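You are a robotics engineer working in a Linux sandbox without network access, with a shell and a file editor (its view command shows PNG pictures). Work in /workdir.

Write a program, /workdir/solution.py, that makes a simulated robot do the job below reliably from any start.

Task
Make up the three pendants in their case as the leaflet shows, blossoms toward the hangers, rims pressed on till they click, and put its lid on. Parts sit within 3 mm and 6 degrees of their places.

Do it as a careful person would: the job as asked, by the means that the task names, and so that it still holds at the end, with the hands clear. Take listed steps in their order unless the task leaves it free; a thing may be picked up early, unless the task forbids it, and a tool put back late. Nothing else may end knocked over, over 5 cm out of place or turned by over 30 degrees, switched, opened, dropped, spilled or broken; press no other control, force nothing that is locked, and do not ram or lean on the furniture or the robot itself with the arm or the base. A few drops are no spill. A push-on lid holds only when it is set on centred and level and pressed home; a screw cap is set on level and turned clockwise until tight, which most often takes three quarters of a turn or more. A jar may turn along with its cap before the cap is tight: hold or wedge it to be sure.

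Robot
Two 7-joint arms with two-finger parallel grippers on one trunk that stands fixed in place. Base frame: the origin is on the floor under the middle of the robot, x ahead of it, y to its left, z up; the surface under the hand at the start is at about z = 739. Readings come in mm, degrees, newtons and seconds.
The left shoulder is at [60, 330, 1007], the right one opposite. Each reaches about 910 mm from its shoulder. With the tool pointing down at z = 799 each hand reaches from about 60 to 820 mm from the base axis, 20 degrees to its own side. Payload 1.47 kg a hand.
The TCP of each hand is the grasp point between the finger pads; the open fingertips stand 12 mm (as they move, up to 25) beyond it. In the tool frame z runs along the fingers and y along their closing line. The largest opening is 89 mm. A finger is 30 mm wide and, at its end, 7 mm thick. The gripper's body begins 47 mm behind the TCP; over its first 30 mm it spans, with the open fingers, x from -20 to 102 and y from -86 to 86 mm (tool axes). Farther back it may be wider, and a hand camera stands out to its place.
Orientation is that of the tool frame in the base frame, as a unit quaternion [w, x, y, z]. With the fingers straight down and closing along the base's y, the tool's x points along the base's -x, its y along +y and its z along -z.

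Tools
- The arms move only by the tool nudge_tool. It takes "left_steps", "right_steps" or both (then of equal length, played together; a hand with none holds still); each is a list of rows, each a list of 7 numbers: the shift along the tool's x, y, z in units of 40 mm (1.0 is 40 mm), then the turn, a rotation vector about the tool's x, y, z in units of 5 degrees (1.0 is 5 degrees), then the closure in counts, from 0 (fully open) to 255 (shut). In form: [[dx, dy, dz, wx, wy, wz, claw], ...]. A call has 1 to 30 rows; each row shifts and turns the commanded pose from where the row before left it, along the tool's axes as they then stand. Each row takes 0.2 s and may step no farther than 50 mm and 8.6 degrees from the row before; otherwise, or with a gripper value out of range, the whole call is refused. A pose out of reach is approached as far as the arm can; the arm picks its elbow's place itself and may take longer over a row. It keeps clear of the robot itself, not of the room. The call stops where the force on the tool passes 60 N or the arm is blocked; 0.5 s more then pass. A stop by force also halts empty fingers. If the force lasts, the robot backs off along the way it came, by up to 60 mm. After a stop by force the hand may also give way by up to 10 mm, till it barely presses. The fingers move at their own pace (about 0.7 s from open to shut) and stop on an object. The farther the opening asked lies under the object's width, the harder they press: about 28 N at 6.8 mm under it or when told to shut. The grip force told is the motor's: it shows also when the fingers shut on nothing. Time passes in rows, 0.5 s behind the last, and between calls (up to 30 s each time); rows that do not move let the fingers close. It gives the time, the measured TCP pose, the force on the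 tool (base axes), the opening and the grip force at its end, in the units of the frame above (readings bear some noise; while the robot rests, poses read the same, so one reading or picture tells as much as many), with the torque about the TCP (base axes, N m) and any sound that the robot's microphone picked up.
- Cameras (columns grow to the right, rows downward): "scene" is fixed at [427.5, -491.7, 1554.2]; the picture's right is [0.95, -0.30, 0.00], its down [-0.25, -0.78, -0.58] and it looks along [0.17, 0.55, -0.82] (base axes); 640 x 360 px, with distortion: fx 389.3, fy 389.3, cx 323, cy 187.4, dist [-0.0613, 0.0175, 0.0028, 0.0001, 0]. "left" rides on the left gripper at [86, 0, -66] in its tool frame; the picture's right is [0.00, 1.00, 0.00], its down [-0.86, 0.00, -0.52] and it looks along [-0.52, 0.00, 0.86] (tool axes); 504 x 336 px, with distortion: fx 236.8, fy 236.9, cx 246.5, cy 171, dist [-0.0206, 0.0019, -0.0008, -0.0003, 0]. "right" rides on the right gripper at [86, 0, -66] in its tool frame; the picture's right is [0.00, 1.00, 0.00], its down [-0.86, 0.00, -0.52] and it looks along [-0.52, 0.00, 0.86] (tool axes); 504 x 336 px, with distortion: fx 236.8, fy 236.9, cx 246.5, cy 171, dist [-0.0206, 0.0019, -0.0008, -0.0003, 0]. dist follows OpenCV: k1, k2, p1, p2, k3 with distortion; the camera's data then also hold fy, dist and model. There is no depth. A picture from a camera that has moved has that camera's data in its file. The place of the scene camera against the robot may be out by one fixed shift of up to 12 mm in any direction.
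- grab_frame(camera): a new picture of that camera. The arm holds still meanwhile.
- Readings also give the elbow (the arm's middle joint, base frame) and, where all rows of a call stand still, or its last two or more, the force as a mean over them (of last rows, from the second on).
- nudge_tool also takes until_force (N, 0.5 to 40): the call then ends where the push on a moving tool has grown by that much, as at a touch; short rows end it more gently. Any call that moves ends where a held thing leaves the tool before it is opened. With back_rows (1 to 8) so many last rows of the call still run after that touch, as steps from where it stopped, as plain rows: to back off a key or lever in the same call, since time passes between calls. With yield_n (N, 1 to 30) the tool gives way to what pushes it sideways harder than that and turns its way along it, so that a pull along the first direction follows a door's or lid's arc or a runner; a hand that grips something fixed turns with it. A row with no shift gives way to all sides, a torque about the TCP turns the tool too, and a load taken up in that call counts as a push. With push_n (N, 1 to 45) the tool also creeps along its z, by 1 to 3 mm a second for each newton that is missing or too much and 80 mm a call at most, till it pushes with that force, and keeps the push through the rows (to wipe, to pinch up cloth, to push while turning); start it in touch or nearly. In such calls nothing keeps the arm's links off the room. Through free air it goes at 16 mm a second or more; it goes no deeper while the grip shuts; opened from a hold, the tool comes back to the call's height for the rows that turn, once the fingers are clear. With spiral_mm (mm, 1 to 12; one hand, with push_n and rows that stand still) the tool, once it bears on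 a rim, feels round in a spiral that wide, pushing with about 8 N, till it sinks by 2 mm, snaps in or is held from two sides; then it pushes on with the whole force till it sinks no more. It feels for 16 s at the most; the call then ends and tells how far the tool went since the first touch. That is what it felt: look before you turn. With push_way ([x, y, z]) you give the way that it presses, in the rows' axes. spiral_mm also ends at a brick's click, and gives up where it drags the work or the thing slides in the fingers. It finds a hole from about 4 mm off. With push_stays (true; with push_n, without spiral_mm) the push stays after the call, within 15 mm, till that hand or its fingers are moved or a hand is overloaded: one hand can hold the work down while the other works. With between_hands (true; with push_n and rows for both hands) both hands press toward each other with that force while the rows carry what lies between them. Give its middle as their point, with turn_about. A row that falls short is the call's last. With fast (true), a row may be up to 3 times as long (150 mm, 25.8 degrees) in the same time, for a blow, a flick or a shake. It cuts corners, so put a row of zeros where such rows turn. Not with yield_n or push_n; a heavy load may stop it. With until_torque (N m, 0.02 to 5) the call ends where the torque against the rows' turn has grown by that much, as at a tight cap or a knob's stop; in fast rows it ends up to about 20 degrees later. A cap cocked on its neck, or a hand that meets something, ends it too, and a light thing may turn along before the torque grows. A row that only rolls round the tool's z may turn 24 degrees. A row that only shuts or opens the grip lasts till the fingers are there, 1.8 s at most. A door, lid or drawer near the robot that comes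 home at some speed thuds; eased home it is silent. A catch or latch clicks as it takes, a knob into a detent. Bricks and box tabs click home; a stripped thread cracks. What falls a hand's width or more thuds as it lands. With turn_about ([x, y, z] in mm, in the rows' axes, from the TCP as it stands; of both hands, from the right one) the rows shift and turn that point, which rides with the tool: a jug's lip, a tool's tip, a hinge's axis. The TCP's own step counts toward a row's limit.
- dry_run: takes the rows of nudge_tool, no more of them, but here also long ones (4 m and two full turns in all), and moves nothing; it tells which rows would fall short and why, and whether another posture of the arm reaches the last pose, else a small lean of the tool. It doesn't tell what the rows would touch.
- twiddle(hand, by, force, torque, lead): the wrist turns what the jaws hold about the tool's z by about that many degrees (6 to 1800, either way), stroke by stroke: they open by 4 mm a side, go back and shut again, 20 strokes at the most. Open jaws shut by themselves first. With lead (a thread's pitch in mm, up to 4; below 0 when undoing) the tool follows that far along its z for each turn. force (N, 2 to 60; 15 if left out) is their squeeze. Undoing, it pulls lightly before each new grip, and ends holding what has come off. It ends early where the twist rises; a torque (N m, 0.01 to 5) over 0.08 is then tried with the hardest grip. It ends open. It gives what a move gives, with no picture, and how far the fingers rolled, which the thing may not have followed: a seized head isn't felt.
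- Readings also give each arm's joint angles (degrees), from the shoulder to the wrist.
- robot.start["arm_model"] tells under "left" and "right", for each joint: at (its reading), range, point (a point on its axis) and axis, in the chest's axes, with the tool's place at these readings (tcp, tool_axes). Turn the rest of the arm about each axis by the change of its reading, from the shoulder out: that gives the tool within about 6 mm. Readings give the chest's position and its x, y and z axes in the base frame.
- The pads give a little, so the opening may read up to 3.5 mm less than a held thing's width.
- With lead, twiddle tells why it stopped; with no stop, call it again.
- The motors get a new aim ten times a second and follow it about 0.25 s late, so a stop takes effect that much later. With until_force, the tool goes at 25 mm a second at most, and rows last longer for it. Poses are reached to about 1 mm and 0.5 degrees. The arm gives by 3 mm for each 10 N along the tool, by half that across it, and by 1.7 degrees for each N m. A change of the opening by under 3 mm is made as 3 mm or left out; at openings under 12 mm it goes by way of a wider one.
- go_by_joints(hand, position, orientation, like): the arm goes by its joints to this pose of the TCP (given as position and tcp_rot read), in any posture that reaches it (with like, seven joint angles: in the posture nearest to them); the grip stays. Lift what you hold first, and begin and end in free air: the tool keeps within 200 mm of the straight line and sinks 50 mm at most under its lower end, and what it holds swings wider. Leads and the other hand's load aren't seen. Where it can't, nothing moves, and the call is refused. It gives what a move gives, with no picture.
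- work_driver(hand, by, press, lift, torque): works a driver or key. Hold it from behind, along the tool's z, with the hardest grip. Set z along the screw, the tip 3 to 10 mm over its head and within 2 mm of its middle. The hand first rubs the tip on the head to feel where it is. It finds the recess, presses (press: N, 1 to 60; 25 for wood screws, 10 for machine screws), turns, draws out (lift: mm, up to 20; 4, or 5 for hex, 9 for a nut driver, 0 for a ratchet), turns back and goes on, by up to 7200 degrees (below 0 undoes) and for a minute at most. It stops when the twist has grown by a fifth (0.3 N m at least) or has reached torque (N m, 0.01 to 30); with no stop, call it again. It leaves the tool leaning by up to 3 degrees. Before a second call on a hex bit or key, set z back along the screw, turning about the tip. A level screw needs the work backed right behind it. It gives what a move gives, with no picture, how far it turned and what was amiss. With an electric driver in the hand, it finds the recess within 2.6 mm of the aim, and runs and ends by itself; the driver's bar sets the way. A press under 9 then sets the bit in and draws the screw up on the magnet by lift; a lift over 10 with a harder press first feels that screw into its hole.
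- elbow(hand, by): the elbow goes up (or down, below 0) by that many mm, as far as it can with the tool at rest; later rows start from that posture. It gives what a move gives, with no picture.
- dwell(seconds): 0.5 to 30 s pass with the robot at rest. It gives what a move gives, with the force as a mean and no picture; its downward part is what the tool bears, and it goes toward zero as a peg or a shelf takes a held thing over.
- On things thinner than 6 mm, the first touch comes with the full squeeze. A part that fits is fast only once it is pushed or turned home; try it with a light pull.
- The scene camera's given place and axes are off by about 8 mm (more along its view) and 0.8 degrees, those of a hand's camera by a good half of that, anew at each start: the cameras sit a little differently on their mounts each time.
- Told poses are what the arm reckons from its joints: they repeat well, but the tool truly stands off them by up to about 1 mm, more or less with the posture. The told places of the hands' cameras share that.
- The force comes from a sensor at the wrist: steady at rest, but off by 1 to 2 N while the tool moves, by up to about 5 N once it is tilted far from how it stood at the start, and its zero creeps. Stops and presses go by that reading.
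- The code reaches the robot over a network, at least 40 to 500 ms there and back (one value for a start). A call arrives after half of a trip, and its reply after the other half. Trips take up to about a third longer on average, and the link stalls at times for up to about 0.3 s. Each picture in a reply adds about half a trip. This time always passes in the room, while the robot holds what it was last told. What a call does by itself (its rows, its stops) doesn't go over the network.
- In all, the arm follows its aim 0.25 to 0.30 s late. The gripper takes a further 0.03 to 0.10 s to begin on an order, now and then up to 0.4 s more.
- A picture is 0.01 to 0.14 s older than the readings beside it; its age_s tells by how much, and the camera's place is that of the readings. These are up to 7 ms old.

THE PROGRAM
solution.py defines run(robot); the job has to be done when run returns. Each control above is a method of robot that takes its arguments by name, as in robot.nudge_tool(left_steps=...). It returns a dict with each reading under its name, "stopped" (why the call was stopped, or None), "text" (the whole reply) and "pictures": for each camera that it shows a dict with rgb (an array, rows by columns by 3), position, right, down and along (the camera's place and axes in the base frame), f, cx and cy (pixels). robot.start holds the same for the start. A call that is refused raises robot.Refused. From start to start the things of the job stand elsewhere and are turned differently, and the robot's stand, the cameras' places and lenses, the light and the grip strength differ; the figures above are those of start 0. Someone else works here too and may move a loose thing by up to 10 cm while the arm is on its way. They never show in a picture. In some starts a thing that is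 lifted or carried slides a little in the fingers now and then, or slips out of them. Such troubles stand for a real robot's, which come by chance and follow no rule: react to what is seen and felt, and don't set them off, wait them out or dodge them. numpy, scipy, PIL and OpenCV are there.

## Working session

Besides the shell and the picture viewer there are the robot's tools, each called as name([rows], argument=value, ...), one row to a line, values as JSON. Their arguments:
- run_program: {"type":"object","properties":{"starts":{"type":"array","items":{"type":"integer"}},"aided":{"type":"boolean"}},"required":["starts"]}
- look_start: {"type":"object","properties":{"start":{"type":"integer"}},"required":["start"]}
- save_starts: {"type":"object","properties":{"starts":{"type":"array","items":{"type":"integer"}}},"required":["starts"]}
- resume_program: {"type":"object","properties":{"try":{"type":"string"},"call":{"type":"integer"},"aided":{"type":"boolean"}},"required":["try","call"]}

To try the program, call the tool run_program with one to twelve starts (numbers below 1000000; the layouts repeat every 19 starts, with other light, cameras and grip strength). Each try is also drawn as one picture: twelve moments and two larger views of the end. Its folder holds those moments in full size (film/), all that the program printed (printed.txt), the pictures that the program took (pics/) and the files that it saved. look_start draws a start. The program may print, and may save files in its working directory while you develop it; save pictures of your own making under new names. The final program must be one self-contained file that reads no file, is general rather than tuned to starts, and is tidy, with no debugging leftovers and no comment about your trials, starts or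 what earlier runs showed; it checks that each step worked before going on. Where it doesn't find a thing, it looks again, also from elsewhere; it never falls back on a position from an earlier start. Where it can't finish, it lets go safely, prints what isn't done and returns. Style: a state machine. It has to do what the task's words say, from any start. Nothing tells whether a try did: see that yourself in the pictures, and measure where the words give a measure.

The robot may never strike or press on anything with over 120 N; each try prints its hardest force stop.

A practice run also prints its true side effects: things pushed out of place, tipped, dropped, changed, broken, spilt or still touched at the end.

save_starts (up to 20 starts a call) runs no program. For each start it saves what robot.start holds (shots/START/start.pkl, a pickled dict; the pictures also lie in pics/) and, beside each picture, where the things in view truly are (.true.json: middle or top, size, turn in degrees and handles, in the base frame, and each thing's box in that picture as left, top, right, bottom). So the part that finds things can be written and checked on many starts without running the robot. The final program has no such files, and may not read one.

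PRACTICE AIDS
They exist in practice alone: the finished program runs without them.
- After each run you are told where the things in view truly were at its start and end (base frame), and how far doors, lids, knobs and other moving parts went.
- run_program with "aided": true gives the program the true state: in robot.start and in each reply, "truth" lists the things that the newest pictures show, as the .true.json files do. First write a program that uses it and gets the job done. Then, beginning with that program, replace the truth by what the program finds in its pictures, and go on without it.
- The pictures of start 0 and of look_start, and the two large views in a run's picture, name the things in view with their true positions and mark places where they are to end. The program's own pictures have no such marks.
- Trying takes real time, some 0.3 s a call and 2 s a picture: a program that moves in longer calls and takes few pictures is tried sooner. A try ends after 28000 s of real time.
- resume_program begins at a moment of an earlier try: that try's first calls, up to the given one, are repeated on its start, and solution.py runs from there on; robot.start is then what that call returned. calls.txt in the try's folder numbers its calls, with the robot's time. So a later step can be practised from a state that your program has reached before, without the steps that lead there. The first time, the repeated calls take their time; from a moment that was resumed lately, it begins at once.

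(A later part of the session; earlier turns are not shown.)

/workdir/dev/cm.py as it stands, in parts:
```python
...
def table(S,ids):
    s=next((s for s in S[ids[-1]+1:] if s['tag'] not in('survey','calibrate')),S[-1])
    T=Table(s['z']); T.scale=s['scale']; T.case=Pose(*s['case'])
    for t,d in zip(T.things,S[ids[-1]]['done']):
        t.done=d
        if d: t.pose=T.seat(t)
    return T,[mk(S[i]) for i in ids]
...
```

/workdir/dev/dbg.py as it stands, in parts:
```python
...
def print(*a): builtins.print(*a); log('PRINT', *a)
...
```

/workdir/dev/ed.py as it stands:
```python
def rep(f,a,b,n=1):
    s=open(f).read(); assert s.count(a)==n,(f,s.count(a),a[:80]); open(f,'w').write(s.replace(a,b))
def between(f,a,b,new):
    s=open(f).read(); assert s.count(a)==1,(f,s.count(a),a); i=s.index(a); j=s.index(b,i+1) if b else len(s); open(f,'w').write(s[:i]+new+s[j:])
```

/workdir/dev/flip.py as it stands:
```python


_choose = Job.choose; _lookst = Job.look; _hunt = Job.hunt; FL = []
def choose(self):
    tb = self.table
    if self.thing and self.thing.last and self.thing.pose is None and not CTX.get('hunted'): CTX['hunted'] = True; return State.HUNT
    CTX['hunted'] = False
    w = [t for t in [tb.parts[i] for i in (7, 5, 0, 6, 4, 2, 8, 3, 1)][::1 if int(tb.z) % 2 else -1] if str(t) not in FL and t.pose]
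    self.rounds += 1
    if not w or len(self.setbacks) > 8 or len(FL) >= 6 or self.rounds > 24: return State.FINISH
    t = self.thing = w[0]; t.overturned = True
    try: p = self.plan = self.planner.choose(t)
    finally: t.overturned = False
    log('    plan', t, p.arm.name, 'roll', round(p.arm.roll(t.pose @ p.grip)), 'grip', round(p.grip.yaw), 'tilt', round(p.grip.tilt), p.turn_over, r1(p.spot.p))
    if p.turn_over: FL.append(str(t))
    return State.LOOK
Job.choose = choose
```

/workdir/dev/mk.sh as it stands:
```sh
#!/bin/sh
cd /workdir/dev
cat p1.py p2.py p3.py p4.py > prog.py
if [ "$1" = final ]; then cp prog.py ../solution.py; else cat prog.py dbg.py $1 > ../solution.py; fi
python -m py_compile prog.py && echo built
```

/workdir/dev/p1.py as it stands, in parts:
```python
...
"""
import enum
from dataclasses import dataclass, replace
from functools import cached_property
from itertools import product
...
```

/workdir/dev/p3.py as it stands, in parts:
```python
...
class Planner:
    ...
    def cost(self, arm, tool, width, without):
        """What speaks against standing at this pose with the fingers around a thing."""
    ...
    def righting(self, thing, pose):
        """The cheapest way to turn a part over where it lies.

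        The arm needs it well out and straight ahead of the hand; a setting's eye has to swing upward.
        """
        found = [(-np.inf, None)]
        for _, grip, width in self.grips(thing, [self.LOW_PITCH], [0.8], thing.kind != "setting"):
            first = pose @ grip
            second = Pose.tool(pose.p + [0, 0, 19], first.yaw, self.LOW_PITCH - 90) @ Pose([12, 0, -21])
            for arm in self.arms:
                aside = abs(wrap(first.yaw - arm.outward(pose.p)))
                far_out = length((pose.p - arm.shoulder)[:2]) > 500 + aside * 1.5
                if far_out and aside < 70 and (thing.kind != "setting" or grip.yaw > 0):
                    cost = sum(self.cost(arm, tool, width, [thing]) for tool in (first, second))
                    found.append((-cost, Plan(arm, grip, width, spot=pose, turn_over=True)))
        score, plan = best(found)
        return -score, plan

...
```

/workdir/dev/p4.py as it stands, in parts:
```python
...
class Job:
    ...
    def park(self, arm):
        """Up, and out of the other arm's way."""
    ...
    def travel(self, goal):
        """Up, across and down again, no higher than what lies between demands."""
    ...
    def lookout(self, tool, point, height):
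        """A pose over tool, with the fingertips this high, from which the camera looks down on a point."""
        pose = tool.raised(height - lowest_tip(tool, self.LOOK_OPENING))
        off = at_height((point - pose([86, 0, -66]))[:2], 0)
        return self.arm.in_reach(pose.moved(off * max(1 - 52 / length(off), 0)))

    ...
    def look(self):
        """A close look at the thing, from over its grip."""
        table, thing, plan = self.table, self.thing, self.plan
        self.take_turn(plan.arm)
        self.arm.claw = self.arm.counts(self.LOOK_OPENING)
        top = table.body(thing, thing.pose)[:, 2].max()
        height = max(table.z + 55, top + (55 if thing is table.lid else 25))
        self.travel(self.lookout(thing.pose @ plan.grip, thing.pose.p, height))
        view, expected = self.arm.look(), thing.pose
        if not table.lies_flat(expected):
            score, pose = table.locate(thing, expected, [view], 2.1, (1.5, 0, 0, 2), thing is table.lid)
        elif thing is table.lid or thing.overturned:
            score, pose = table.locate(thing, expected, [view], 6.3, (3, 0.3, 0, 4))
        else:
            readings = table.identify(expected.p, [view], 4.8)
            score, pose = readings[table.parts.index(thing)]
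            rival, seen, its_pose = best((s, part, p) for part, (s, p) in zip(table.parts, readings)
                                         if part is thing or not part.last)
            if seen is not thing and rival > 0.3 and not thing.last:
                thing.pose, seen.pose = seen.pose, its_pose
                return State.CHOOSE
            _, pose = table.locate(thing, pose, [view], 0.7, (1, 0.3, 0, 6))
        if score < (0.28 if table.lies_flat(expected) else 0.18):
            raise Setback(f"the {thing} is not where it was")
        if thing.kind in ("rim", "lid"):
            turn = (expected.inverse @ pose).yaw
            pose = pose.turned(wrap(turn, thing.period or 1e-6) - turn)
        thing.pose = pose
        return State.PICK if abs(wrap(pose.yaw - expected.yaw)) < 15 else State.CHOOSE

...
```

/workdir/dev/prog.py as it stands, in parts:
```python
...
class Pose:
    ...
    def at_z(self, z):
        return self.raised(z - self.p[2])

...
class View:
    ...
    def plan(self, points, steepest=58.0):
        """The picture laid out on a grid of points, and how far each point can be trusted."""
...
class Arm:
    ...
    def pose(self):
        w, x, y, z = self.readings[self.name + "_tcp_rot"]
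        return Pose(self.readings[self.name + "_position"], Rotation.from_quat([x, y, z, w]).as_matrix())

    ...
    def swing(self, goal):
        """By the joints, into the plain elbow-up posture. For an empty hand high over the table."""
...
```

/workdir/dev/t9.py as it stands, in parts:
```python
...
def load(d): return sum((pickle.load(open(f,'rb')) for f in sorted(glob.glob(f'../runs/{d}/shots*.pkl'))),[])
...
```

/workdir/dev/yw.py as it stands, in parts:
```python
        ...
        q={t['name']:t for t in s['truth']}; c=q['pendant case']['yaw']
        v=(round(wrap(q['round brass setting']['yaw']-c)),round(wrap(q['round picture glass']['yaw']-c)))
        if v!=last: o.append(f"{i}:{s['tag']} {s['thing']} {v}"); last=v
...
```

```bash
cd /workdir/dev && F='s/ F \[[^]]*\]//; s/\(.T., [^)]*\)//; s/stopped in row.*/STOP/'; grep -B12 "PRINT pick" ../runs/016_start7/log.txt | sed -E "$F" | cut -c1-150; grep -B12 -A6 "PRINT hunt" ../runs/016_start7/log.txt | sed -E "$F" | cut -c1-150;  grep -B22 " 233 504.8" ../runs/016_start9/log.txt | sed -E "$F" | cut -c1-150 | grep -E "==| nu | go "
```

```text
    72 145.2 go l 0  [329.3, 470.3, 976.3]  w 65.9 q [-27, -34, -1, 146, 0, 68, 0]  
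    73 148.8 nu r 14  [469.4, -340.3, 809.6]  w 65.9 q [-8, 5, 7, 141, -1, 35, -36]  
    shot 32
    ident [496.0, -320.0, 736.0] so42 sr56 ss38 go12 gr17 gs10 ro21 rr24 rs17
    fit look 0.51 [496.54, -320.13, 736.88] yaw 124.8 tilt 0.0 moved [0.07, 0.08, 0.24] -0.2
    ERR look round setting ([0.4, 0.3], -0.1, -0.2, 'tilt', 0.0, 0)
== pick round setting
    75 151.5 nu r 6  [496.6, -321.0, 772.1]  w 48.0 q [-6, 14, 7, 136, -4, 30, -31]  
    76 155.2 nu r 17 {'until_force': 4.0} [497.3, -320.9, 759.5]  w 48.0 q [-6, 17, 6, 136, -4, 28, -30] STOP
    77 156.6 nu r 3  [497.2, -320.9, 760.6]  w 48.0 q [-6, 16, 6, 136, -4, 28, -30]  
    78 158.6 nu r 2  [497.1, -320.8, 761.8]  w 0.0 q [-6, 16, 6, 136, -4, 28, -30]  
    79 160.3 nu r 2  [497.1, -320.8, 761.8]  w 48.3 q [-6, 16, 6, 136, -4, 28, -30]  
PRINT pick: the fingers did not close on the round setting
    223 528.4 nu r 2  [437.3, 138.0, 762.4]  w 35.5 q [171, -64, -127, 104, 25, 34, -116]  
    224 530.2 nu r 5  [436.8, 138.8, 782.2]  w 35.5 q [170, -62, -125, 105, 25, 34, -114]  
    ERR held square setting excess -0.0 ([-0.4, 1.0], -0.9, -0.7, 'tilt', 0.0, 0) [-15.98, 0.0, 24.48]
== turn_over square setting
    225 533.1 nu r 18  [427.8, 156.0, 789.1]  w 35.5 q [176, -90, -89, 92, -84, 82, -30]  
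PRINT turn_over: the right arm did not get there (fell short)
== recover square setting
    226 536.9 nu r 26 {'until_force': 4.0} [428.3, 156.0, 776.4]  w 35.5 q [176, -90, -90, 92, -85, 80, -31] STOP
    227 538.4 nu r 2  [428.3, 156.1, 776.4]  w 44.2 q [176, -90, -90, 92, -85, 80, -31]  
    228 540.0 nu r 4  [428.1, 155.7, 800.6]  w 44.2 q [176, -88, -88, 92, -83, 82, -31]  
== hunt square setting
    229 541.4 nu r 6  [429.5, 155.0, 863.2]  w 65.9 q [175, -73, -93, 91, -68, 77, -33]  
PRINT hunt: the right arm did not get there (fell short)
== recover square setting
    230 542.9 nu r 2  [429.7, 154.5, 863.5]  w 73.9 q [175, -73, -93, 91, -68, 77, -33]  
    231 544.6 nu r 4  [431.2, 153.3, 887.8]  w 73.9 q [175, -70, -93, 90, -64, 78, -34]  
    plan round glass left roll -37 grip -135 tilt 60 True [468.0, -21.2, 736.4]
== look round glass
    232 546.2 nu r 3  [431.2, 153.5, 887.7]  w 65.9 q [175, -70, -93, 90, -64, 77, -34]  
    222 478.6 nu r 16  [466.8, -163.1, 825.1]  w 66.4 q [-39, 19, 58, 129, -7, 46, -111]  
== look round glass
    224 483.3 nu r 5  [467.3, -162.9, 923.1]  w 66.4 q [-48, 3, 66, 123, 9, 62, -121]  
    225 486.5 go r 0  [329.8, -469.6, 972.8]  w 66.4 q [-27, -34, 0, 146, 0, 67, 0]  
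    226 490.0 nu r 14  [539.6, -140.1, 811.2]  w 66.4 q [-93, -55, 124, 150, 6, -49, 53]  
== pick round glass
    228 491.9 nu r 5  [539.5, -140.2, 773.9]  w 45.6 q [-96, -62, 129, 147, 8, -52, 55]  
    229 496.6 nu r 20 {'until_force': 4.0} [540.4, -140.0, 758.0]  w 45.6 q [-98, -65, 130, 145, 10, -53, 56] STOP
    230 497.8 nu r 3  [539.6, -140.1, 759.1]  w 45.6 q [-97, -65, 130, 145, 10, -53, 56]  
    231 499.0 nu r 2  [540.2, -140.1, 759.3]  w 36.7 q [-98, -65, 130, 145, 10, -54, 57]  
    232 500.6 nu r 5  [540.2, -140.4, 779.3]  w 36.7 q [-96, -62, 128, 147, 8, -52, 56]  
== turn_over round glass
    233 504.8 nu r 18  [571.8, -136.5, 774.2]  w 36.7 q [-149, -56, 158, 67, 22, 90, 2]  
```

```bash
cd /workdir/dev && python - <<'E'
from cm import *
S=load('016_start7')
for i in (31,32,33): print([ (q['centre'],q['yaw']) for q in S[i]['truth'] if q['name']=='round brass setting'])
from ed import *
rep('p3.py','if far_out and aside < 70 and','if far_out and aside < 45 and')
rep('p3.py','cost = sum(self.cost(arm, tool, width, [thing]) for tool in (first, second))','cost = aside / 10 + sum(self.cost(arm, tool, width, [thing]) for tool in (first, second))')
rep('p4.py','''        self.travel(self.lookout(thing.pose @ plan.grip, thing.pose.p, height))
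''','''        over = self.lookout(thing.pose @ plan.grip, thing.pose.p, height)
        if plan.turn_over:
            self.park(self.arm)
            self.arm.swing(over.at_z(table.z + 190))
        self.travel(over)
''')
s=open('flip.py').read()
s=s.replace("(7, 5, 0, 6, 4, 2, 8, 3, 1)][::1 if int(tb.z) % 2 else -1]","(2, 0, 1, 6, 5)]")
open('flip.py','w').write(s)
E
./mk.sh flip.py; cat t10.py | head -30
```

```text
[([491.0, -324.0, 741.0], 125.0)]
[([491.0, -324.0, 741.0], 125.0)]
[([447.0, -407.0, 741.0], 126.0)]
built
import json,pickle,time
from prog import *
class FakeRobot: pass
for s in range(19):
    T={}
    for c in ['scene','left','right']:
        for t in json.load(open(f'../shots/{s}/pics/000_{c}.true.json'))['things']: T[t['name']]=t
    r=FakeRobot(); r.start=pickle.load(open(f'../shots/{s}/start.pkl','rb'))
    j=Job(r); tb=j.table; c=T['pendant case']; tb.z=c['foot_top_z'][0]; tb.case=Pose.level([*c['centre'][:2],tb.z],c['yaw'])
    for t in tb.things:
        n='glazed case lid' if t.kind == 'lid' else f"{t.form} " + dict(setting='brass setting', glass='picture glass', rim='bronze rim')[t.kind]
        if n not in T: print('missing',n); continue
        q=T[n]; t.pose=Pose.level([*(np.array(q['centre'][:2]) - (rotation(z=q['yaw']) @ [0, 6.2, 0])[:2] * (t.kind == 'setting')),tb.z],q['yaw'])
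    tb.clutter=cKDTree(np.array([[0,0.]]))
    o=[];t0=time.time()
    for t in tb.things:
        if not t.pose: continue
        t.overturned=t.kind!="lid"
        try:
            c,_=j.planner.direct(t,t.pose); p=j.planner.choose(t)
            o.append('%s%s %s %.0f %.0f'%(t.form[:1],t.kind[0],p.turn_over*'here',length(p.spot.p-t.pose.p) if p.spot else 0,j.planner.direct(t,p.spot or t.pose)[0]))
        except Setback as e: o.append(str(e))
        t.done=True
    print(s,' | '.join(o),round(time.time()-t0,1))
```

run_program(starts=[7,9], aided=true)

```text
start 7: the program ran to its end; ended at 644 s after 267 calls; force stops 0; side effects: none; picture: runs/017_start7/film.png
truly, at the start (base frame, mm): pendant case middle [577.0, 13.0, 749.0], turned -90.0 degrees; oval brass setting middle [410.0, 63.0, 741.0], turned 9.0 degrees; oval picture glass middle [592.0, -129.0, 742.0], turned -89.0 degrees; round brass setting middle [491.0, -324.0, 741.0], turned 125.0 degrees; round picture glass middle [468.0, -22.0, 742.0], turned -107.0 degrees; square brass setting middle [703.0, 190.0, 741.0], turned -169.0 degrees; square picture glass middle [607.0, 162.0, 742.0], turned 176.0 degrees; glazed case lid middle [720.0, 4.0, 760.0], turned -76.0 degrees; oval bronze rim middle [624.0, -249.0, 741.0], turned 46.0 degrees; round bronze rim middle [797.0, -215.0, 741.0], turned -50.0 degrees; square bronze rim middle [614.0, 251.0, 741.0], turned 73.0 degrees; purple painted pane middle [626.0, -424.0, 784.0], turned -85.0 degrees; blue painted pane middle [665.0, -421.0, 784.0], turned -85.0 degrees; red painted pane middle [704.0, -417.0, 784.0], turned -85.0 degrees
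truly, at the end (base frame, mm): 
truly, parts that move: brown carton back bottom flap turns from 90 (shut) to 0 (open) degrees: 0 at the start, 0 to 0 on the way, 0 at the end; brown carton right wall turns from 90 (shut) to 0 (open) degrees: 2 at the start, 2 to 2 on the way, 2 at the end; brown carton right bottom flap turns from 90 (shut) to 0 (open) degrees: -0 at the start, -0 to -0 on the way, -0 at the end; brown carton right top flap turns from 90 (shut) to 0 (open) degrees: -0 at the start, -0 to -0 on the way, -0 at the end; brown carton back wall turns from 90 (shut) to 0 (open) degrees: 178 at the start, 178 to 178 on the way, 178 at the end
look: it found no way there; nothing moved
pick: the fingers did not close on the round setting
Not done: oval setting, round setting, square setting, oval glass, round glass, square glass, oval rim, round rim, square rim, lid

start 9: the program ran to its end; ended at 618 s after 277 calls; force stops 0; side effects: none; picture: runs/017_start9/film.png
truly, at the start (base frame, mm): pendant case middle [623.0, 34.0, 746.0], turned 84.0 degrees; oval brass setting middle [508.0, 140.0, 737.0], turned -70.0 degrees; oval picture glass middle [491.0, -43.0, 739.0], turned -95.0 degrees; round brass setting middle [722.0, -206.0, 737.0], turned -65.0 degrees; round picture glass middle [552.0, -139.0, 739.0], turned 111.0 degrees; square brass setting middle [526.0, -222.0, 737.0], turned -148.0 degrees; square picture glass middle [483.0, 227.0, 739.0], turned 21.0 degrees; glazed case lid middle [755.0, 7.0, 757.0], turned -89.0 degrees; oval bronze rim middle [444.0, -216.0, 738.0], turned -24.0 degrees; round bronze rim middle [495.0, -378.0, 738.0], turned -76.0 degrees; square bronze rim middle [641.0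, 242.0, 738.0], turned 137.0 degrees; purple painted pane middle [553.0, -498.0, 781.0], turned -94.0 degrees; red tape gun middle [675.0, 414.0, 762.0], turned 1.0 degrees
truly, at the end (base frame, mm): 
truly, parts that move: brown carton right bottom flap turns from 90 (shut) to 0 (open) degrees: -0 at the start, -0 to -0 on the way, -0 at the end; brown carton back bottom flap turns from 90 (shut) to 0 (open) degrees: 0 at the start, 0 to 0 on the way, 0 at the end; brown carton right wall turns from 90 (shut) to 0 (open) degrees: 2 at the start, 2 to 2 on the way, 2 at the end; brown carton back top flap turns from 90 (shut) to 0 (open) degrees: 0 at the start, 0 to 0 on the way, 0 at the end; brown carton right top flap turns from 90 (shut) to 0 (open) degrees: -0 at the start, -0 to -0 on the way, -0 at the end; brown carton back wall turns from 90 (shut) to 0 (open) degrees: 178 at the start, 178 to 178 on the way, 178 at the end
Not done: oval setting, round setting, square setting, oval glass, round glass, square glass, oval rim, round rim, square rim, lid
```

```bash
cd /workdir/dev && for r in 7 9; do awk '/^== /{st=$2;n=0} /plan |PRINT|SCORE/{print} (st=="look" && / go /){g=$0} st=="turn_over" && / nu / && !n++{print g; print}' ../runs/017_start$r/log.txt | sed -E "s/ F \[[^]]*\]//; s/\('T', [^)]*\)//; s/\{'until_force': [0-9.]+\}/U/; s/stopped in row.*/STOP/" | cut -c1-130; echo; done
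```

```text
    plan square setting left roll -68 grip -90 tilt 0 False [480.0, 50.0, 736.6]
    plan square setting right roll 53 grip 90 tilt 60 True [480.3, 49.6, 736.6]
    ident [480.0, 50.0, 737.0] so41 sr39 ss56 go 9 gr 9 gs11 ro24 rr26 rs33
    93 197.0 nu r 18  [479.9, 68.9, 778.2]  w 35.5 q [52, 59, -5, 58, -10, 90, -25]  
    SCORE hunt 0.53 over ([0.5, 0.2], -8.4, -179.8, 'tilt', 0.0, 168)
    plan oval setting left roll -38 grip 90 tilt 0 False [405.0, 75.0, 736.6]
    plan oval setting right roll 32 grip 90 tilt 60 True [405.9, 74.4, 736.6]
PRINT look: it found no way there; nothing moved
    SCORE hunt 0.56  ([-6.7, 6.7], -0.7, 148.9, 'tilt', 0.0, 0)
    plan round setting right roll 35 grip 90 tilt 0 False [555.0, -200.0, 736.6]
PRINT pick: the fingers did not close on the round setting
    SCORE hunt 0.61  ([24.7, 65.4], 0.2, 1.1, 'tilt', 0.0, 0)
    plan round setting right roll 27 grip 90 tilt 0 False [555.0, -200.0, 736.6]
    plan round setting right roll 0 grip 90 tilt 60 True [555.3, -199.8, 736.6]
    170 393.1 go r 0  [542.3, -202.8, 926.3]  w 65.9 q [9, 6, 6, 159, 1, -44, -1]  
    178 411.6 nu r 18  [575.6, -196.2, 779.4]  w 38.7 q [19, 51, -7, 72, 6, 88, -2]  
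    SCORE hunt 0.57 over ([70.7, 126.0], -0.4, 157.0, 'tilt', 0.0, 0)
    plan oval rim right roll 57 grip 180 tilt 60 True [623.5, -248.7, 737.1]
    197 470.1 go r 0  [615.3, -257.5, 926.6]  w 65.9 q [-85, 83, 84, 129, -84, 21, -5]  
    205 488.6 nu r 18  [637.5, -234.0, 778.3]  w 48.6 q [-9, 73, 58, 53, -62, 107, -10]  
    SCORE hunt 0.51 over ([-0.5, 1.2], 0.4, -1.0, 'tilt', 0.0, 0)
    plan square glass left roll 13 grip 0 tilt 0 False [555.0, 200.0, 736.6]
    plan square glass left roll 0 grip 0 tilt 60 True [555.9, 199.6, 736.6]
    240 577.7 go l 0  [542.5, 203.5, 926.7]  w 66.9 q [8, 5, 6, 159, 0, -44, -1]  
    248 596.3 nu l 18  [574.3, 194.7, 775.2]  w 31.7 q [18, 51, -4, 73, 2, 86, -2]  
    SCORE hunt 0.59 over ([-45.9, 37.9], -1.3, 2.5, 'tilt', 0.0, 0)
PRINT Not done: oval setting, round setting, square setting, oval glass, round glass, square glass, oval rim, round rim, square ri

    plan square setting right roll -72 grip -90 tilt 0 False [380.0, -100.0, 733.3]
    plan square setting left roll -35 grip 90 tilt 60 True [380.7, -100.0, 733.3]
    87 164.5 go l 0  [376.8, -87.1, 922.9]  w 66.1 q [-10, 19, 44, 147, -47, -37, 5]  
    95 180.8 nu l 18  [386.2, -119.5, 774.9]  w 37.2 q [47, 58, 19, 63, -22, 92, -6]  
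    SCORE hunt 0.54 over ([-0.2, -0.0], -0.6, -180.0, 'tilt', 0.0, 180)
    plan oval setting right roll -27 grip -90 tilt 0 False [455.0, 75.0, 733.3]
    plan oval setting right roll 61 grip 90 tilt 60 True [455.3, 74.8, 733.3]
    128 263.0 go r 0  [454.3, 62.2, 923.2]  w 66.4 q [-36, 26, 76, 130, 79, 21, -127]  
    136 279.2 nu r 18  [456.0, 96.5, 779.6]  w 35.3 q [59, 58, -9, 61, -9, 86, -32]  
    SCORE hunt 0.52 over ([-0.8, -0.7], -8.3, 177.9, 'tilt', 0.0, 168)
    plan round setting right roll 17 grip -90 tilt 0 False [605.0, -200.0, 733.3]
    plan round setting right roll 61 grip 90 tilt 60 True [605.3, -199.9, 733.3]
    171 366.3 go r 0  [597.8, -209.9, 923.2]  w 66.4 q [-37, 10, 39, 130, 91, 39, -129]  
    179 382.8 nu r 18  [615.7, -182.6, 775.6]  w 40.3 q [30, 57, -15, 65, -5, 84, -34]  
    SCORE hunt 0.57 over ([-114.7, 9.8], -0.0, 31.3, 'tilt', 0.0, 0)
    plan oval rim right roll 52 grip 90 tilt 0 False [580.0, -300.0, 733.3]
    plan oval rim right roll 0 grip 90 tilt 60 True [580.3, -299.8, 733.3]
    210 460.2 go r 0  [567.4, -300.7, 923.0]  w 66.4 q [0, 8, 3, 157, 0, -44, 0]  
    218 476.6 nu r 18  [602.8, -299.0, 783.1]  w 39.2 q [4, 53, 0, 67, 0, 90, 0]  
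    SCORE hunt 0.49 over ([139.9, -84.2], 0.8, -63.8, 'tilt', 0.0, 0)
    plan square glass left roll -55 grip 90 tilt 0 False [555.0, 200.0, 733.3]
    plan square glass left roll 0 grip 90 tilt 60 True [555.3, 199.8, 733.3]
    251 557.3 go l 0  [542.6, 203.7, 923.2]  w 66.1 q [13, 6, 2, 159, 1, -45, 0]  
    259 574.1 nu l 18  [573.6, 194.6, 772.3]  w 32.8 q [13, 51, 3, 73, -2, 86, 1]  
    SCORE hunt 0.65 over ([79.2, -25.9], -0.3, -34.7, 'tilt', 0.0, 0)
PRINT Not done: oval setting, round setting, square setting, oval glass, round glass, square glass, oval rim, round rim, square ri
```

```bash
cd /workdir/dev && python - <<'E'
from ed import *
rep('p4.py','''            self.arm.swing(over.at_z(table.z + 190))
''','''            with suppress(self.robot.Refused):
                self.arm.swing(over.at_z(table.z + 190))
''')
rep('p1.py','import enum\n','import enum\nfrom contextlib import suppress\n')
E
./mk.sh
```

```text
built
```

run_program(starts=[39,46,48,52,56,43], aided=true)

```text
start 39: the program ran to its end; ended at 591 s after 300 calls; force stops 0; side effects: none; picture: runs/018_start39/film.png
truly, at the start (base frame, mm): pendant case middle [603.0, -7.0, 761.0], turned -89.0 degrees; oval brass setting middle [606.0, 240.0, 752.0], turned 68.0 degrees; oval picture glass middle [454.0, -38.0, 754.0], turned 162.0 degrees; round brass setting middle [549.0, -194.0, 752.0], turned -118.0 degrees; round picture glass middle [435.0, 94.0, 754.0], turned 102.0 degrees; square brass setting middle [777.0, 287.0, 752.0], turned 178.0 degrees; square picture glass middle [491.0, 30.0, 754.0], turned 54.0 degrees; glazed case lid middle [755.0, -53.0, 772.0], turned -86.0 degrees; oval bronze rim middle [681.0, -279.0, 753.0],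 turned -88.0 degrees; round bronze rim middle [487.0, -340.0, 753.0], turned -28.0 degrees; square bronze rim middle [537.0, 330.0, 753.0], turned -63.0 degrees; purple painted pane middle [569.0, -408.0, 796.0], turned -92.0 degrees; blue painted pane middle [609.0, -409.0, 796.0], turned -92.0 degrees; red painted pane middle [648.0, -411.0, 796.0], turned -92.0 degrees; pane rack middle [628.0, -410.0, 760.0], turned -92.0 degrees; yellow painted pane middle [687.0, -412.0, 796.0], turned -92.0 degrees
truly, at the end (base frame, mm): pendant case middle [603.0, -7.0, 761.0], turned -89.0 degrees; oval brass setting middle [602.0, 61.0, 774.0], turned -90.0 degrees; oval picture glass middle [596.0, 60.0, 779.0], turned -90.0 degrees; round brass setting middle [604.0, -7.0, 774.0], turned -89.0 degrees; round picture glass middle [598.0, -6.0, 779.0], turned -90.0 degrees; square brass setting middle [605.0, -75.0, 774.0], turned -90.0 degrees; square picture glass middle [599.0, -75.0, 779.0], turned -90.0 degrees; glazed case lid middle [603.0, -8.0, 788.0], turned -89.0 degrees; oval bronze rim middle [596.0, 61.0, 779.0], turned -90.0 degrees; round bronze rim middle [598.0, -7.0, 779.0], turned 2.0 degrees; square bronze rim middle [598.0, -75.0, 779.0], turned 0.0 degrees; purple painted pane middle [569.0, -408.0, 796.0], turned -92.0 degrees; blue painted pane middle [609.0, -409.0, 796.0], turned -92.0 degrees; red painted pane middle [648.0, -411.0, 796.0], turned -92.0 degrees; pane rack middle [628.0, -410.0, 760.0], turned -92.0 degrees; lantern base middle [627.0, -575.0, 810.0], turned -92.0 degrees
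truly, parts that move: brown carton right bottom flap turns from 90 (shut) to 0 (open) degrees: -0 at the start, -0 to -0 on the way, -0 at the end; brown carton right wall turns from 90 (shut) to 0 (open) degrees: 2 at the start, 2 to 2 on the way, 2 at the end
The pendants are made up and the lid is on.

start 46: the program ran to its end; ended at 777 s after 429 calls; force stops 0; side effects: none; picture: runs/018_start46/film.png
truly, at the start (base frame, mm): pendant case middle [656.0, -80.0, 754.0], turned -75.0 degrees; oval brass setting middle [759.0, 262.0, 745.0], turned -88.0 degrees; oval picture glass middle [500.0, -268.0, 747.0], turned -12.0 degrees; round brass setting middle [770.0, -245.0, 745.0], turned -103.0 degrees; round picture glass middle [490.0, 224.0, 747.0], turned 61.0 degrees; square brass setting middle [761.0, 134.0, 745.0], turned 9.0 degrees; square picture glass middle [693.0, 140.0, 747.0], turned 165.0 degrees; glazed case lid middle [817.0, -82.0, 764.0], turned -98.0 degrees; oval bronze rim middle [534.0, 14.0, 746.0], turned 70.0 degrees; round bronze rim middle [535.0, -194.0, 746.0], turned 57.0 degrees; square bronze rim middle [558.0, 130.0, 746.0], turned -143.0 degrees
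truly, at the end (base frame, mm): pendant case middle [656.0, -80.0, 754.0], turned -75.0 degrees; oval picture glass middle [634.0, -17.0, 771.0], turned -76.0 degrees; round picture glass middle [651.0, -81.0, 771.0], turned -81.0 degrees; square picture glass middle [669.0, -144.0, 771.0], turned -75.0 degrees; glazed case lid middle [656.0, -80.0, 779.0], turned -75.0 degrees; oval bronze rim middle [634.0, -17.0, 771.0], turned 104.0 degrees; round bronze rim middle [651.0, -81.0, 771.0], turned 75.0 degrees; square bronze rim middle [668.0, -144.0, 771.0], turned -75.0 degrees; brown carton right bottom flap middle [527.0, 624.0, 746.0], turned to -0.0 degrees (shut 90.0, open 0.0); brown carton back bottom flap middle [520.0, 654.0, 752.0], turned to 0.0 degrees (shut 90.0, open 0.0); brown carton right wall middle [611.0, 631.0, 746.0], turned to 2.0 degrees (shut 90.0, open 0.0); brown carton back wall middle [609.0, 661.0, 752.0], turned to 178.0 degrees (shut 90.0, open 0.0); red tape gun middle [660.0, 452.0, 770.0], turned 10.0 degrees; brown carton front bottom flap middle [507.0, 803.0, 743.0], turned to 0.0 degrees (shut 90.0, open 0.0)
truly, parts that move: brown carton right bottom flap turns from 90 (shut) to 0 (open) degrees: -0 at the start, -0 to -0 on the way, -0 at the end; brown carton back bottom flap turns from 90 (shut) to 0 (open) degrees: 0 at the start, 0 to 0 on the way, 0 at the end; brown carton right wall turns from 90 (shut) to 0 (open) degrees: 2 at the start, 2 to 2 on the way, 2 at the end; brown carton back wall turns from 90 (shut) to 0 (open) degrees: 178 at the start, 178 to 178 on the way, 178 at the end; brown carton right top flap turns from 90 (shut) to 0 (open) degrees: -0 at the start, -0 to -0 on the way, -0 at the end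; brown carton back top flap turns from 90 (shut) to 0 (open) degrees: 0 at the start, 0 to 0 on the way, 0 at the end; brown carton front bottom flap turns from 90 (shut) to 0 (open) degrees: 0 at the start, 0 to 0 on the way, 0 at the end
look: the square glass is not where it was
aim: something slipped out of the right hand
look: the lid is not where it was
The pendants are made up and the lid is on.

start 48: the program ran to its end; ended at 785 s after 391 calls; force stops 0; side effects: none; picture: runs/018_start48/film.png
truly, at the start (base frame, mm): pendant case middle [554.0, -8.0, 754.0], turned -18.0 degrees; oval brass setting middle [789.0, 223.0, 746.0], turned -116.0 degrees; oval picture glass middle [592.0, -198.0, 748.0], turned 62.0 degrees; round brass setting middle [439.0, -202.0, 746.0], turned 141.0 degrees; round picture glass middle [544.0, 259.0, 748.0], turned 110.0 degrees; square brass setting middle [409.0, 122.0, 746.0], turned 2.0 degrees; square picture glass middle [671.0, 284.0, 748.0], turned 115.0 degrees; glazed case lid middle [796.0, 4.0, 765.0], turned 100.0 degrees; oval bronze rim middle [748.0, -221.0, 747.0], turned 143.0 degrees; round bronze rim middle [638.0, -292.0, 747.0], turned -150.0 degrees; square bronze rim middle [688.0, 175.0, 747.0], turned -85.0 degrees; red tape gun middle [613.0, 496.0, 771.0], turned 10.0 degrees
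truly, at the end (base frame, mm): pendant case middle [554.0, -8.0, 754.0], turned -18.0 degrees; oval brass setting middle [492.0, 14.0, 767.0], turned -19.0 degrees; oval picture glass middle [491.0, 9.0, 772.0], turned -17.0 degrees; round brass setting middle [554.0, -7.0, 767.0], turned -18.0 degrees; round picture glass middle [553.0, -13.0, 772.0], turned -17.0 degrees; square brass setting middle [616.0, -28.0, 767.0], turned -18.0 degrees; square picture glass middle [614.0, -33.0, 772.0], turned -18.0 degrees; glazed case lid middle [554.0, -7.0, 780.0], turned 162.0 degrees; oval bronze rim middle [490.0, 8.0, 772.0], turned 161.0 degrees; round bronze rim middle [552.0, -13.0, 772.0], turned -168.0 degrees; square bronze rim middle [614.0, -34.0, 772.0], turned -108.0 degrees; brown carton back bottom flap middle [472.0, 697.0, 753.0], turned to 0.0 degrees (shut 90.0, open 0.0); purple painted pane middle [628.0, -423.0, 792.0], turned -85.0 degrees; red tape gun middle [613.0, 496.0, 771.0], turned 10.0 degrees; brown carton right wall middle [563.0, 675.0, 746.0], turned to 2.0 degrees (shut 90.0, open 0.0); blue painted pane middle [670.0, -420.0, 792.0], turned -85.0 degrees
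truly, parts that move: brown carton right bottom flap turns from 90 (shut) to 0 (open) degrees: -0 at the start, -0 to -0 on the way, -0 at the end; brown carton back bottom flap turns from 90 (shut) to 0 (open) degrees: 0 at the start, 0 to 0 on the way, 0 at the end; brown carton right wall turns from 90 (shut) to 0 (open) degrees: 2 at the start, 2 to 2 on the way, 2 at the end; brown carton right top flap turns from 90 (shut) to 0 (open) degrees: -0 at the start, -0 to -0 on the way, -0 at the end; brown carton back wall turns from 90 (shut) to 0 (open) degrees: 178 at the start, 178 to 178 on the way, 178 at the end
aim: something slipped out of the right hand
aim: something slipped out of the left hand
The pendants are made up and the lid is on.

start 52: the program ran to its end; ended at 736 s after 361 calls; force stops 0; side effects: none; picture: runs/018_start52/film.png
truly, at the start (base frame, mm): pendant case middle [592.0, -27.0, 751.0], turned -94.0 degrees; oval brass setting middle [467.0, -7.0, 742.0], turned 132.0 degrees; oval picture glass middle [420.0, -178.0, 744.0], turned 70.0 degrees; round brass setting middle [468.0, -88.0, 742.0], turned -107.0 degrees; round picture glass middle [849.0, 178.0, 744.0], turned -5.0 degrees; square brass setting middle [690.0, 227.0, 742.0], turned 132.0 degrees; square picture glass middle [494.0, 71.0, 744.0], turned 164.0 degrees; glazed case lid middle [753.0, -18.0, 763.0], turned -76.0 degrees; oval bronze rim middle [705.0, -188.0, 743.0], turned -134.0 degrees; round bronze rim middle [628.0, -322.0, 743.0], turned 109.0 degrees; square bronze rim middle [422.0, 180.0, 743.0], turned 176.0 degrees; blue painted pane middle [583.0, -459.0, 788.0], turned -96.0 degrees; purple painted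 pane middle [543.0, -455.0, 788.0], turned -96.0 degrees; red painted pane middle [624.0, -464.0, 788.0], turned -96.0 degrees; yellow painted pane middle [664.0, -468.0, 788.0], turned -96.0 degrees; pane rack middle [604.0, -462.0, 751.0], turned -96.0 degrees
truly, at the end (base frame, mm): pendant case middle [592.0, -27.0, 751.0], turned -94.0 degrees; oval picture glass middle [591.0, 42.0, 770.0], turned -94.0 degrees; round brass setting middle [593.0, -27.0, 764.0], turned -93.0 degrees; round picture glass middle [586.0, -27.0, 770.0], turned -94.0 degrees; square brass setting middle [589.0, -96.0, 764.0], turned -93.0 degrees; square picture glass middle [582.0, -96.0, 770.0], turned -93.0 degrees; glazed case lid middle [588.0, -26.0, 782.0], turned -92.0 degrees; oval bronze rim middle [591.0, 43.0, 770.0], turned -94.0 degrees; round bronze rim middle [586.0, -27.0, 770.0], turned 136.0 degrees; square bronze rim middle [582.0, -96.0, 770.0], turned 177.0 degrees; purple painted pane middle [543.0, -455.0, 788.0], turned -96.0 degrees; blue painted pane middle [583.0, -459.0, 788.0], turned -96.0 degrees; red painted pane middle [624.0, -464.0, 788.0], turned -96.0 degrees; pane rack middle [604.0, -462.0, 751.0], turned -96.0 degrees; lantern base middle [590.0, -626.0, 800.0], turned -96.0 degrees; yellow painted pane middle [664.0, -468.0, 788.0], turned -96.0 degrees
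truly, parts that move: brown carton right bottom flap turns from 90 (shut) to 0 (open) degrees: -0 at the start, -0 to -0 on the way, -0 at the end; brown carton right wall turns from 90 (shut) to 0 (open) degrees: 2 at the start, 2 to 2 on the way, 2 at the end; brown carton right top flap turns from 90 (shut) to 0 (open) degrees: -0 at the start, -0 to -0 on the way, -0 at the end
aim: something slipped out of the left hand
pick: something slipped out of the right hand
check: the square glass does not seem to sit in its place
The pendants are made up and the lid is on.

start 56: the program ran to its end; ended at 830 s after 378 calls; force stops 0; side effects: none; picture: runs/018_start56/film.png
truly, at the start (base frame, mm): pendant case middle [644.0, 131.0, 757.0], turned -87.0 degrees; oval brass setting middle [548.0, 358.0, 748.0], turned -56.0 degrees; oval picture glass middle [676.0, -53.0, 750.0], turned 157.0 degrees; round brass setting middle [402.0, -25.0, 748.0], turned 141.0 degrees; round picture glass middle [533.0, 107.0, 750.0], turned 123.0 degrees; square brass setting middle [819.0, 308.0, 748.0], turned 41.0 degrees; square picture glass middle [500.0, 211.0, 750.0], turned 163.0 degrees; glazed case lid middle [787.0, 130.0, 767.0], turned -94.0 degrees; oval bronze rim middle [522.0, -199.0, 749.0], turned 101.0 degrees; round bronze rim middle [531.0, 7.0, 749.0], turned 85.0 degrees; square bronze rim middle [728.0, 289.0, 749.0], turned -34.0 degrees; purple painted pane middle [602.0, -303.0, 792.0], turned -92.0 degrees; blue painted pane middle [641.0, -305.0, 792.0], turned -92.0 degrees; red painted pane middle [680.0, -306.0, 792.0], turned -92.0 degrees; pane rack middle [661.0, -305.0, 756.0], turned -92.0 degrees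; yellow painted pane middle [719.0, -307.0, 792.0], turned -92.0 degrees
truly, at the end (base frame, mm): pendant case middle [644.0, 131.0, 757.0], turned -88.0 degrees; oval brass setting middle [642.0, 197.0, 769.0], turned -87.0 degrees; oval picture glass middle [636.0, 197.0, 774.0], turned -88.0 degrees; round brass setting middle [645.0, 131.0, 769.0], turned -89.0 degrees; round picture glass middle [638.0, 132.0, 774.0], turned -87.0 degrees; square brass setting middle [648.0, 65.0, 769.0], turned -88.0 degrees; square picture glass middle [642.0, 64.0, 774.0], turned -88.0 degrees; glazed case lid middle [644.0, 131.0, 782.0], turned -88.0 degrees; oval bronze rim middle [636.0, 197.0, 774.0], turned 93.0 degrees; round bronze rim middle [638.0, 131.0, 774.0], turned 87.0 degrees; square bronze rim middle [642.0, 65.0, 774.0], turned 2.0 degrees; purple painted pane middle [602.0, -303.0, 792.0], turned -92.0 degrees; lantern base middle [660.0, -470.0, 806.0], turned -92.0 degrees; blue painted pane middle [641.0, -305.0, 792.0], turned -92.0 degrees; grooved post middle [665.0, -610.0, 803.0], turned -92.0 degrees; red painted pane middle [680.0, -306.0, 792.0], turned -92.0 degrees
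set_down: something slipped out of the left hand
pick: something slipped out of the left hand
look: the round glass is not where it was
The pendants are made up and the lid is on.

start 43: the program ran to its end; ended at 732 s after 352 calls; force stops 0; side effects: none; picture: runs/018_start43/film.png
truly, at the start (base frame, mm): pendant case middle [625.0, 47.0, 748.0], turned -91.0 degrees; oval brass setting middle [837.0, 302.0, 739.0], turned 36.0 degrees; oval picture glass middle [511.0, 35.0, 741.0], turned -82.0 degrees; round brass setting middle [401.0, -80.0, 739.0], turned -62.0 degrees; round picture glass middle [519.0, 118.0, 741.0], turned 10.0 degrees; square brass setting middle [670.0, 390.0, 739.0], turned -26.0 degrees; square picture glass middle [486.0, 232.0, 741.0], turned -130.0 degrees; glazed case lid middle [770.0, -5.0, 759.0], turned -95.0 degrees; oval bronze rim middle [704.0, -234.0, 740.0], turned -139.0 degrees; round bronze rim middle [492.0, -98.0, 740.0], turned 77.0 degrees; square bronze rim middle [732.0, 205.0, 740.0], turned 53.0 degrees; purple painted pane middle [545.0, -342.0, 786.0], turned -97.0 degrees; blue painted pane middle [587.0, -347.0, 786.0], turned -97.0 degrees
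truly, at the end (base frame, mm): pendant case middle [625.0, 47.0, 748.0], turned -91.0 degrees; oval brass setting middle [627.0, 116.0, 760.0], turned -91.0 degrees; oval picture glass middle [621.0, 115.0, 766.0], turned -90.0 degrees; round brass setting middle [626.0, 47.0, 760.0], turned -90.0 degrees; round picture glass middle [619.0, 47.0, 766.0], turned -90.0 degrees; square brass setting middle [625.0, -21.0, 760.0], turned -91.0 degrees; square picture glass middle [619.0, -20.0, 766.0], turned -91.0 degrees; glazed case lid middle [625.0, 47.0, 774.0], turned -91.0 degrees; oval bronze rim middle [621.0, 116.0, 766.0], turned -92.0 degrees; round bronze rim middle [619.0, 47.0, 766.0], turned 107.0 degrees; square bronze rim middle [619.0, -21.0, 766.0], turned 89.0 degrees; purple painted pane middle [545.0, -342.0, 786.0], turned -97.0 degrees; blue painted pane middle [587.0, -347.0, 786.0], turned -97.0 degrees; lantern base middle [593.0, -514.0, 796.0], turned -97.0 degrees; grooved post middle [589.0, -655.0, 790.0], turned -97.0 degrees; red painted pane middle [628.0, -352.0, 786.0], turned -97.0 degrees
truly, parts that move: brown carton right wall turns from 90 (shut) to 0 (open) degrees: 2 at the start, 2 to 2 on the way, 2 at the end
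look: it found no way there; nothing moved
pick: the fingers did not close on the round glass
The pendants are made up and the lid is on.
```

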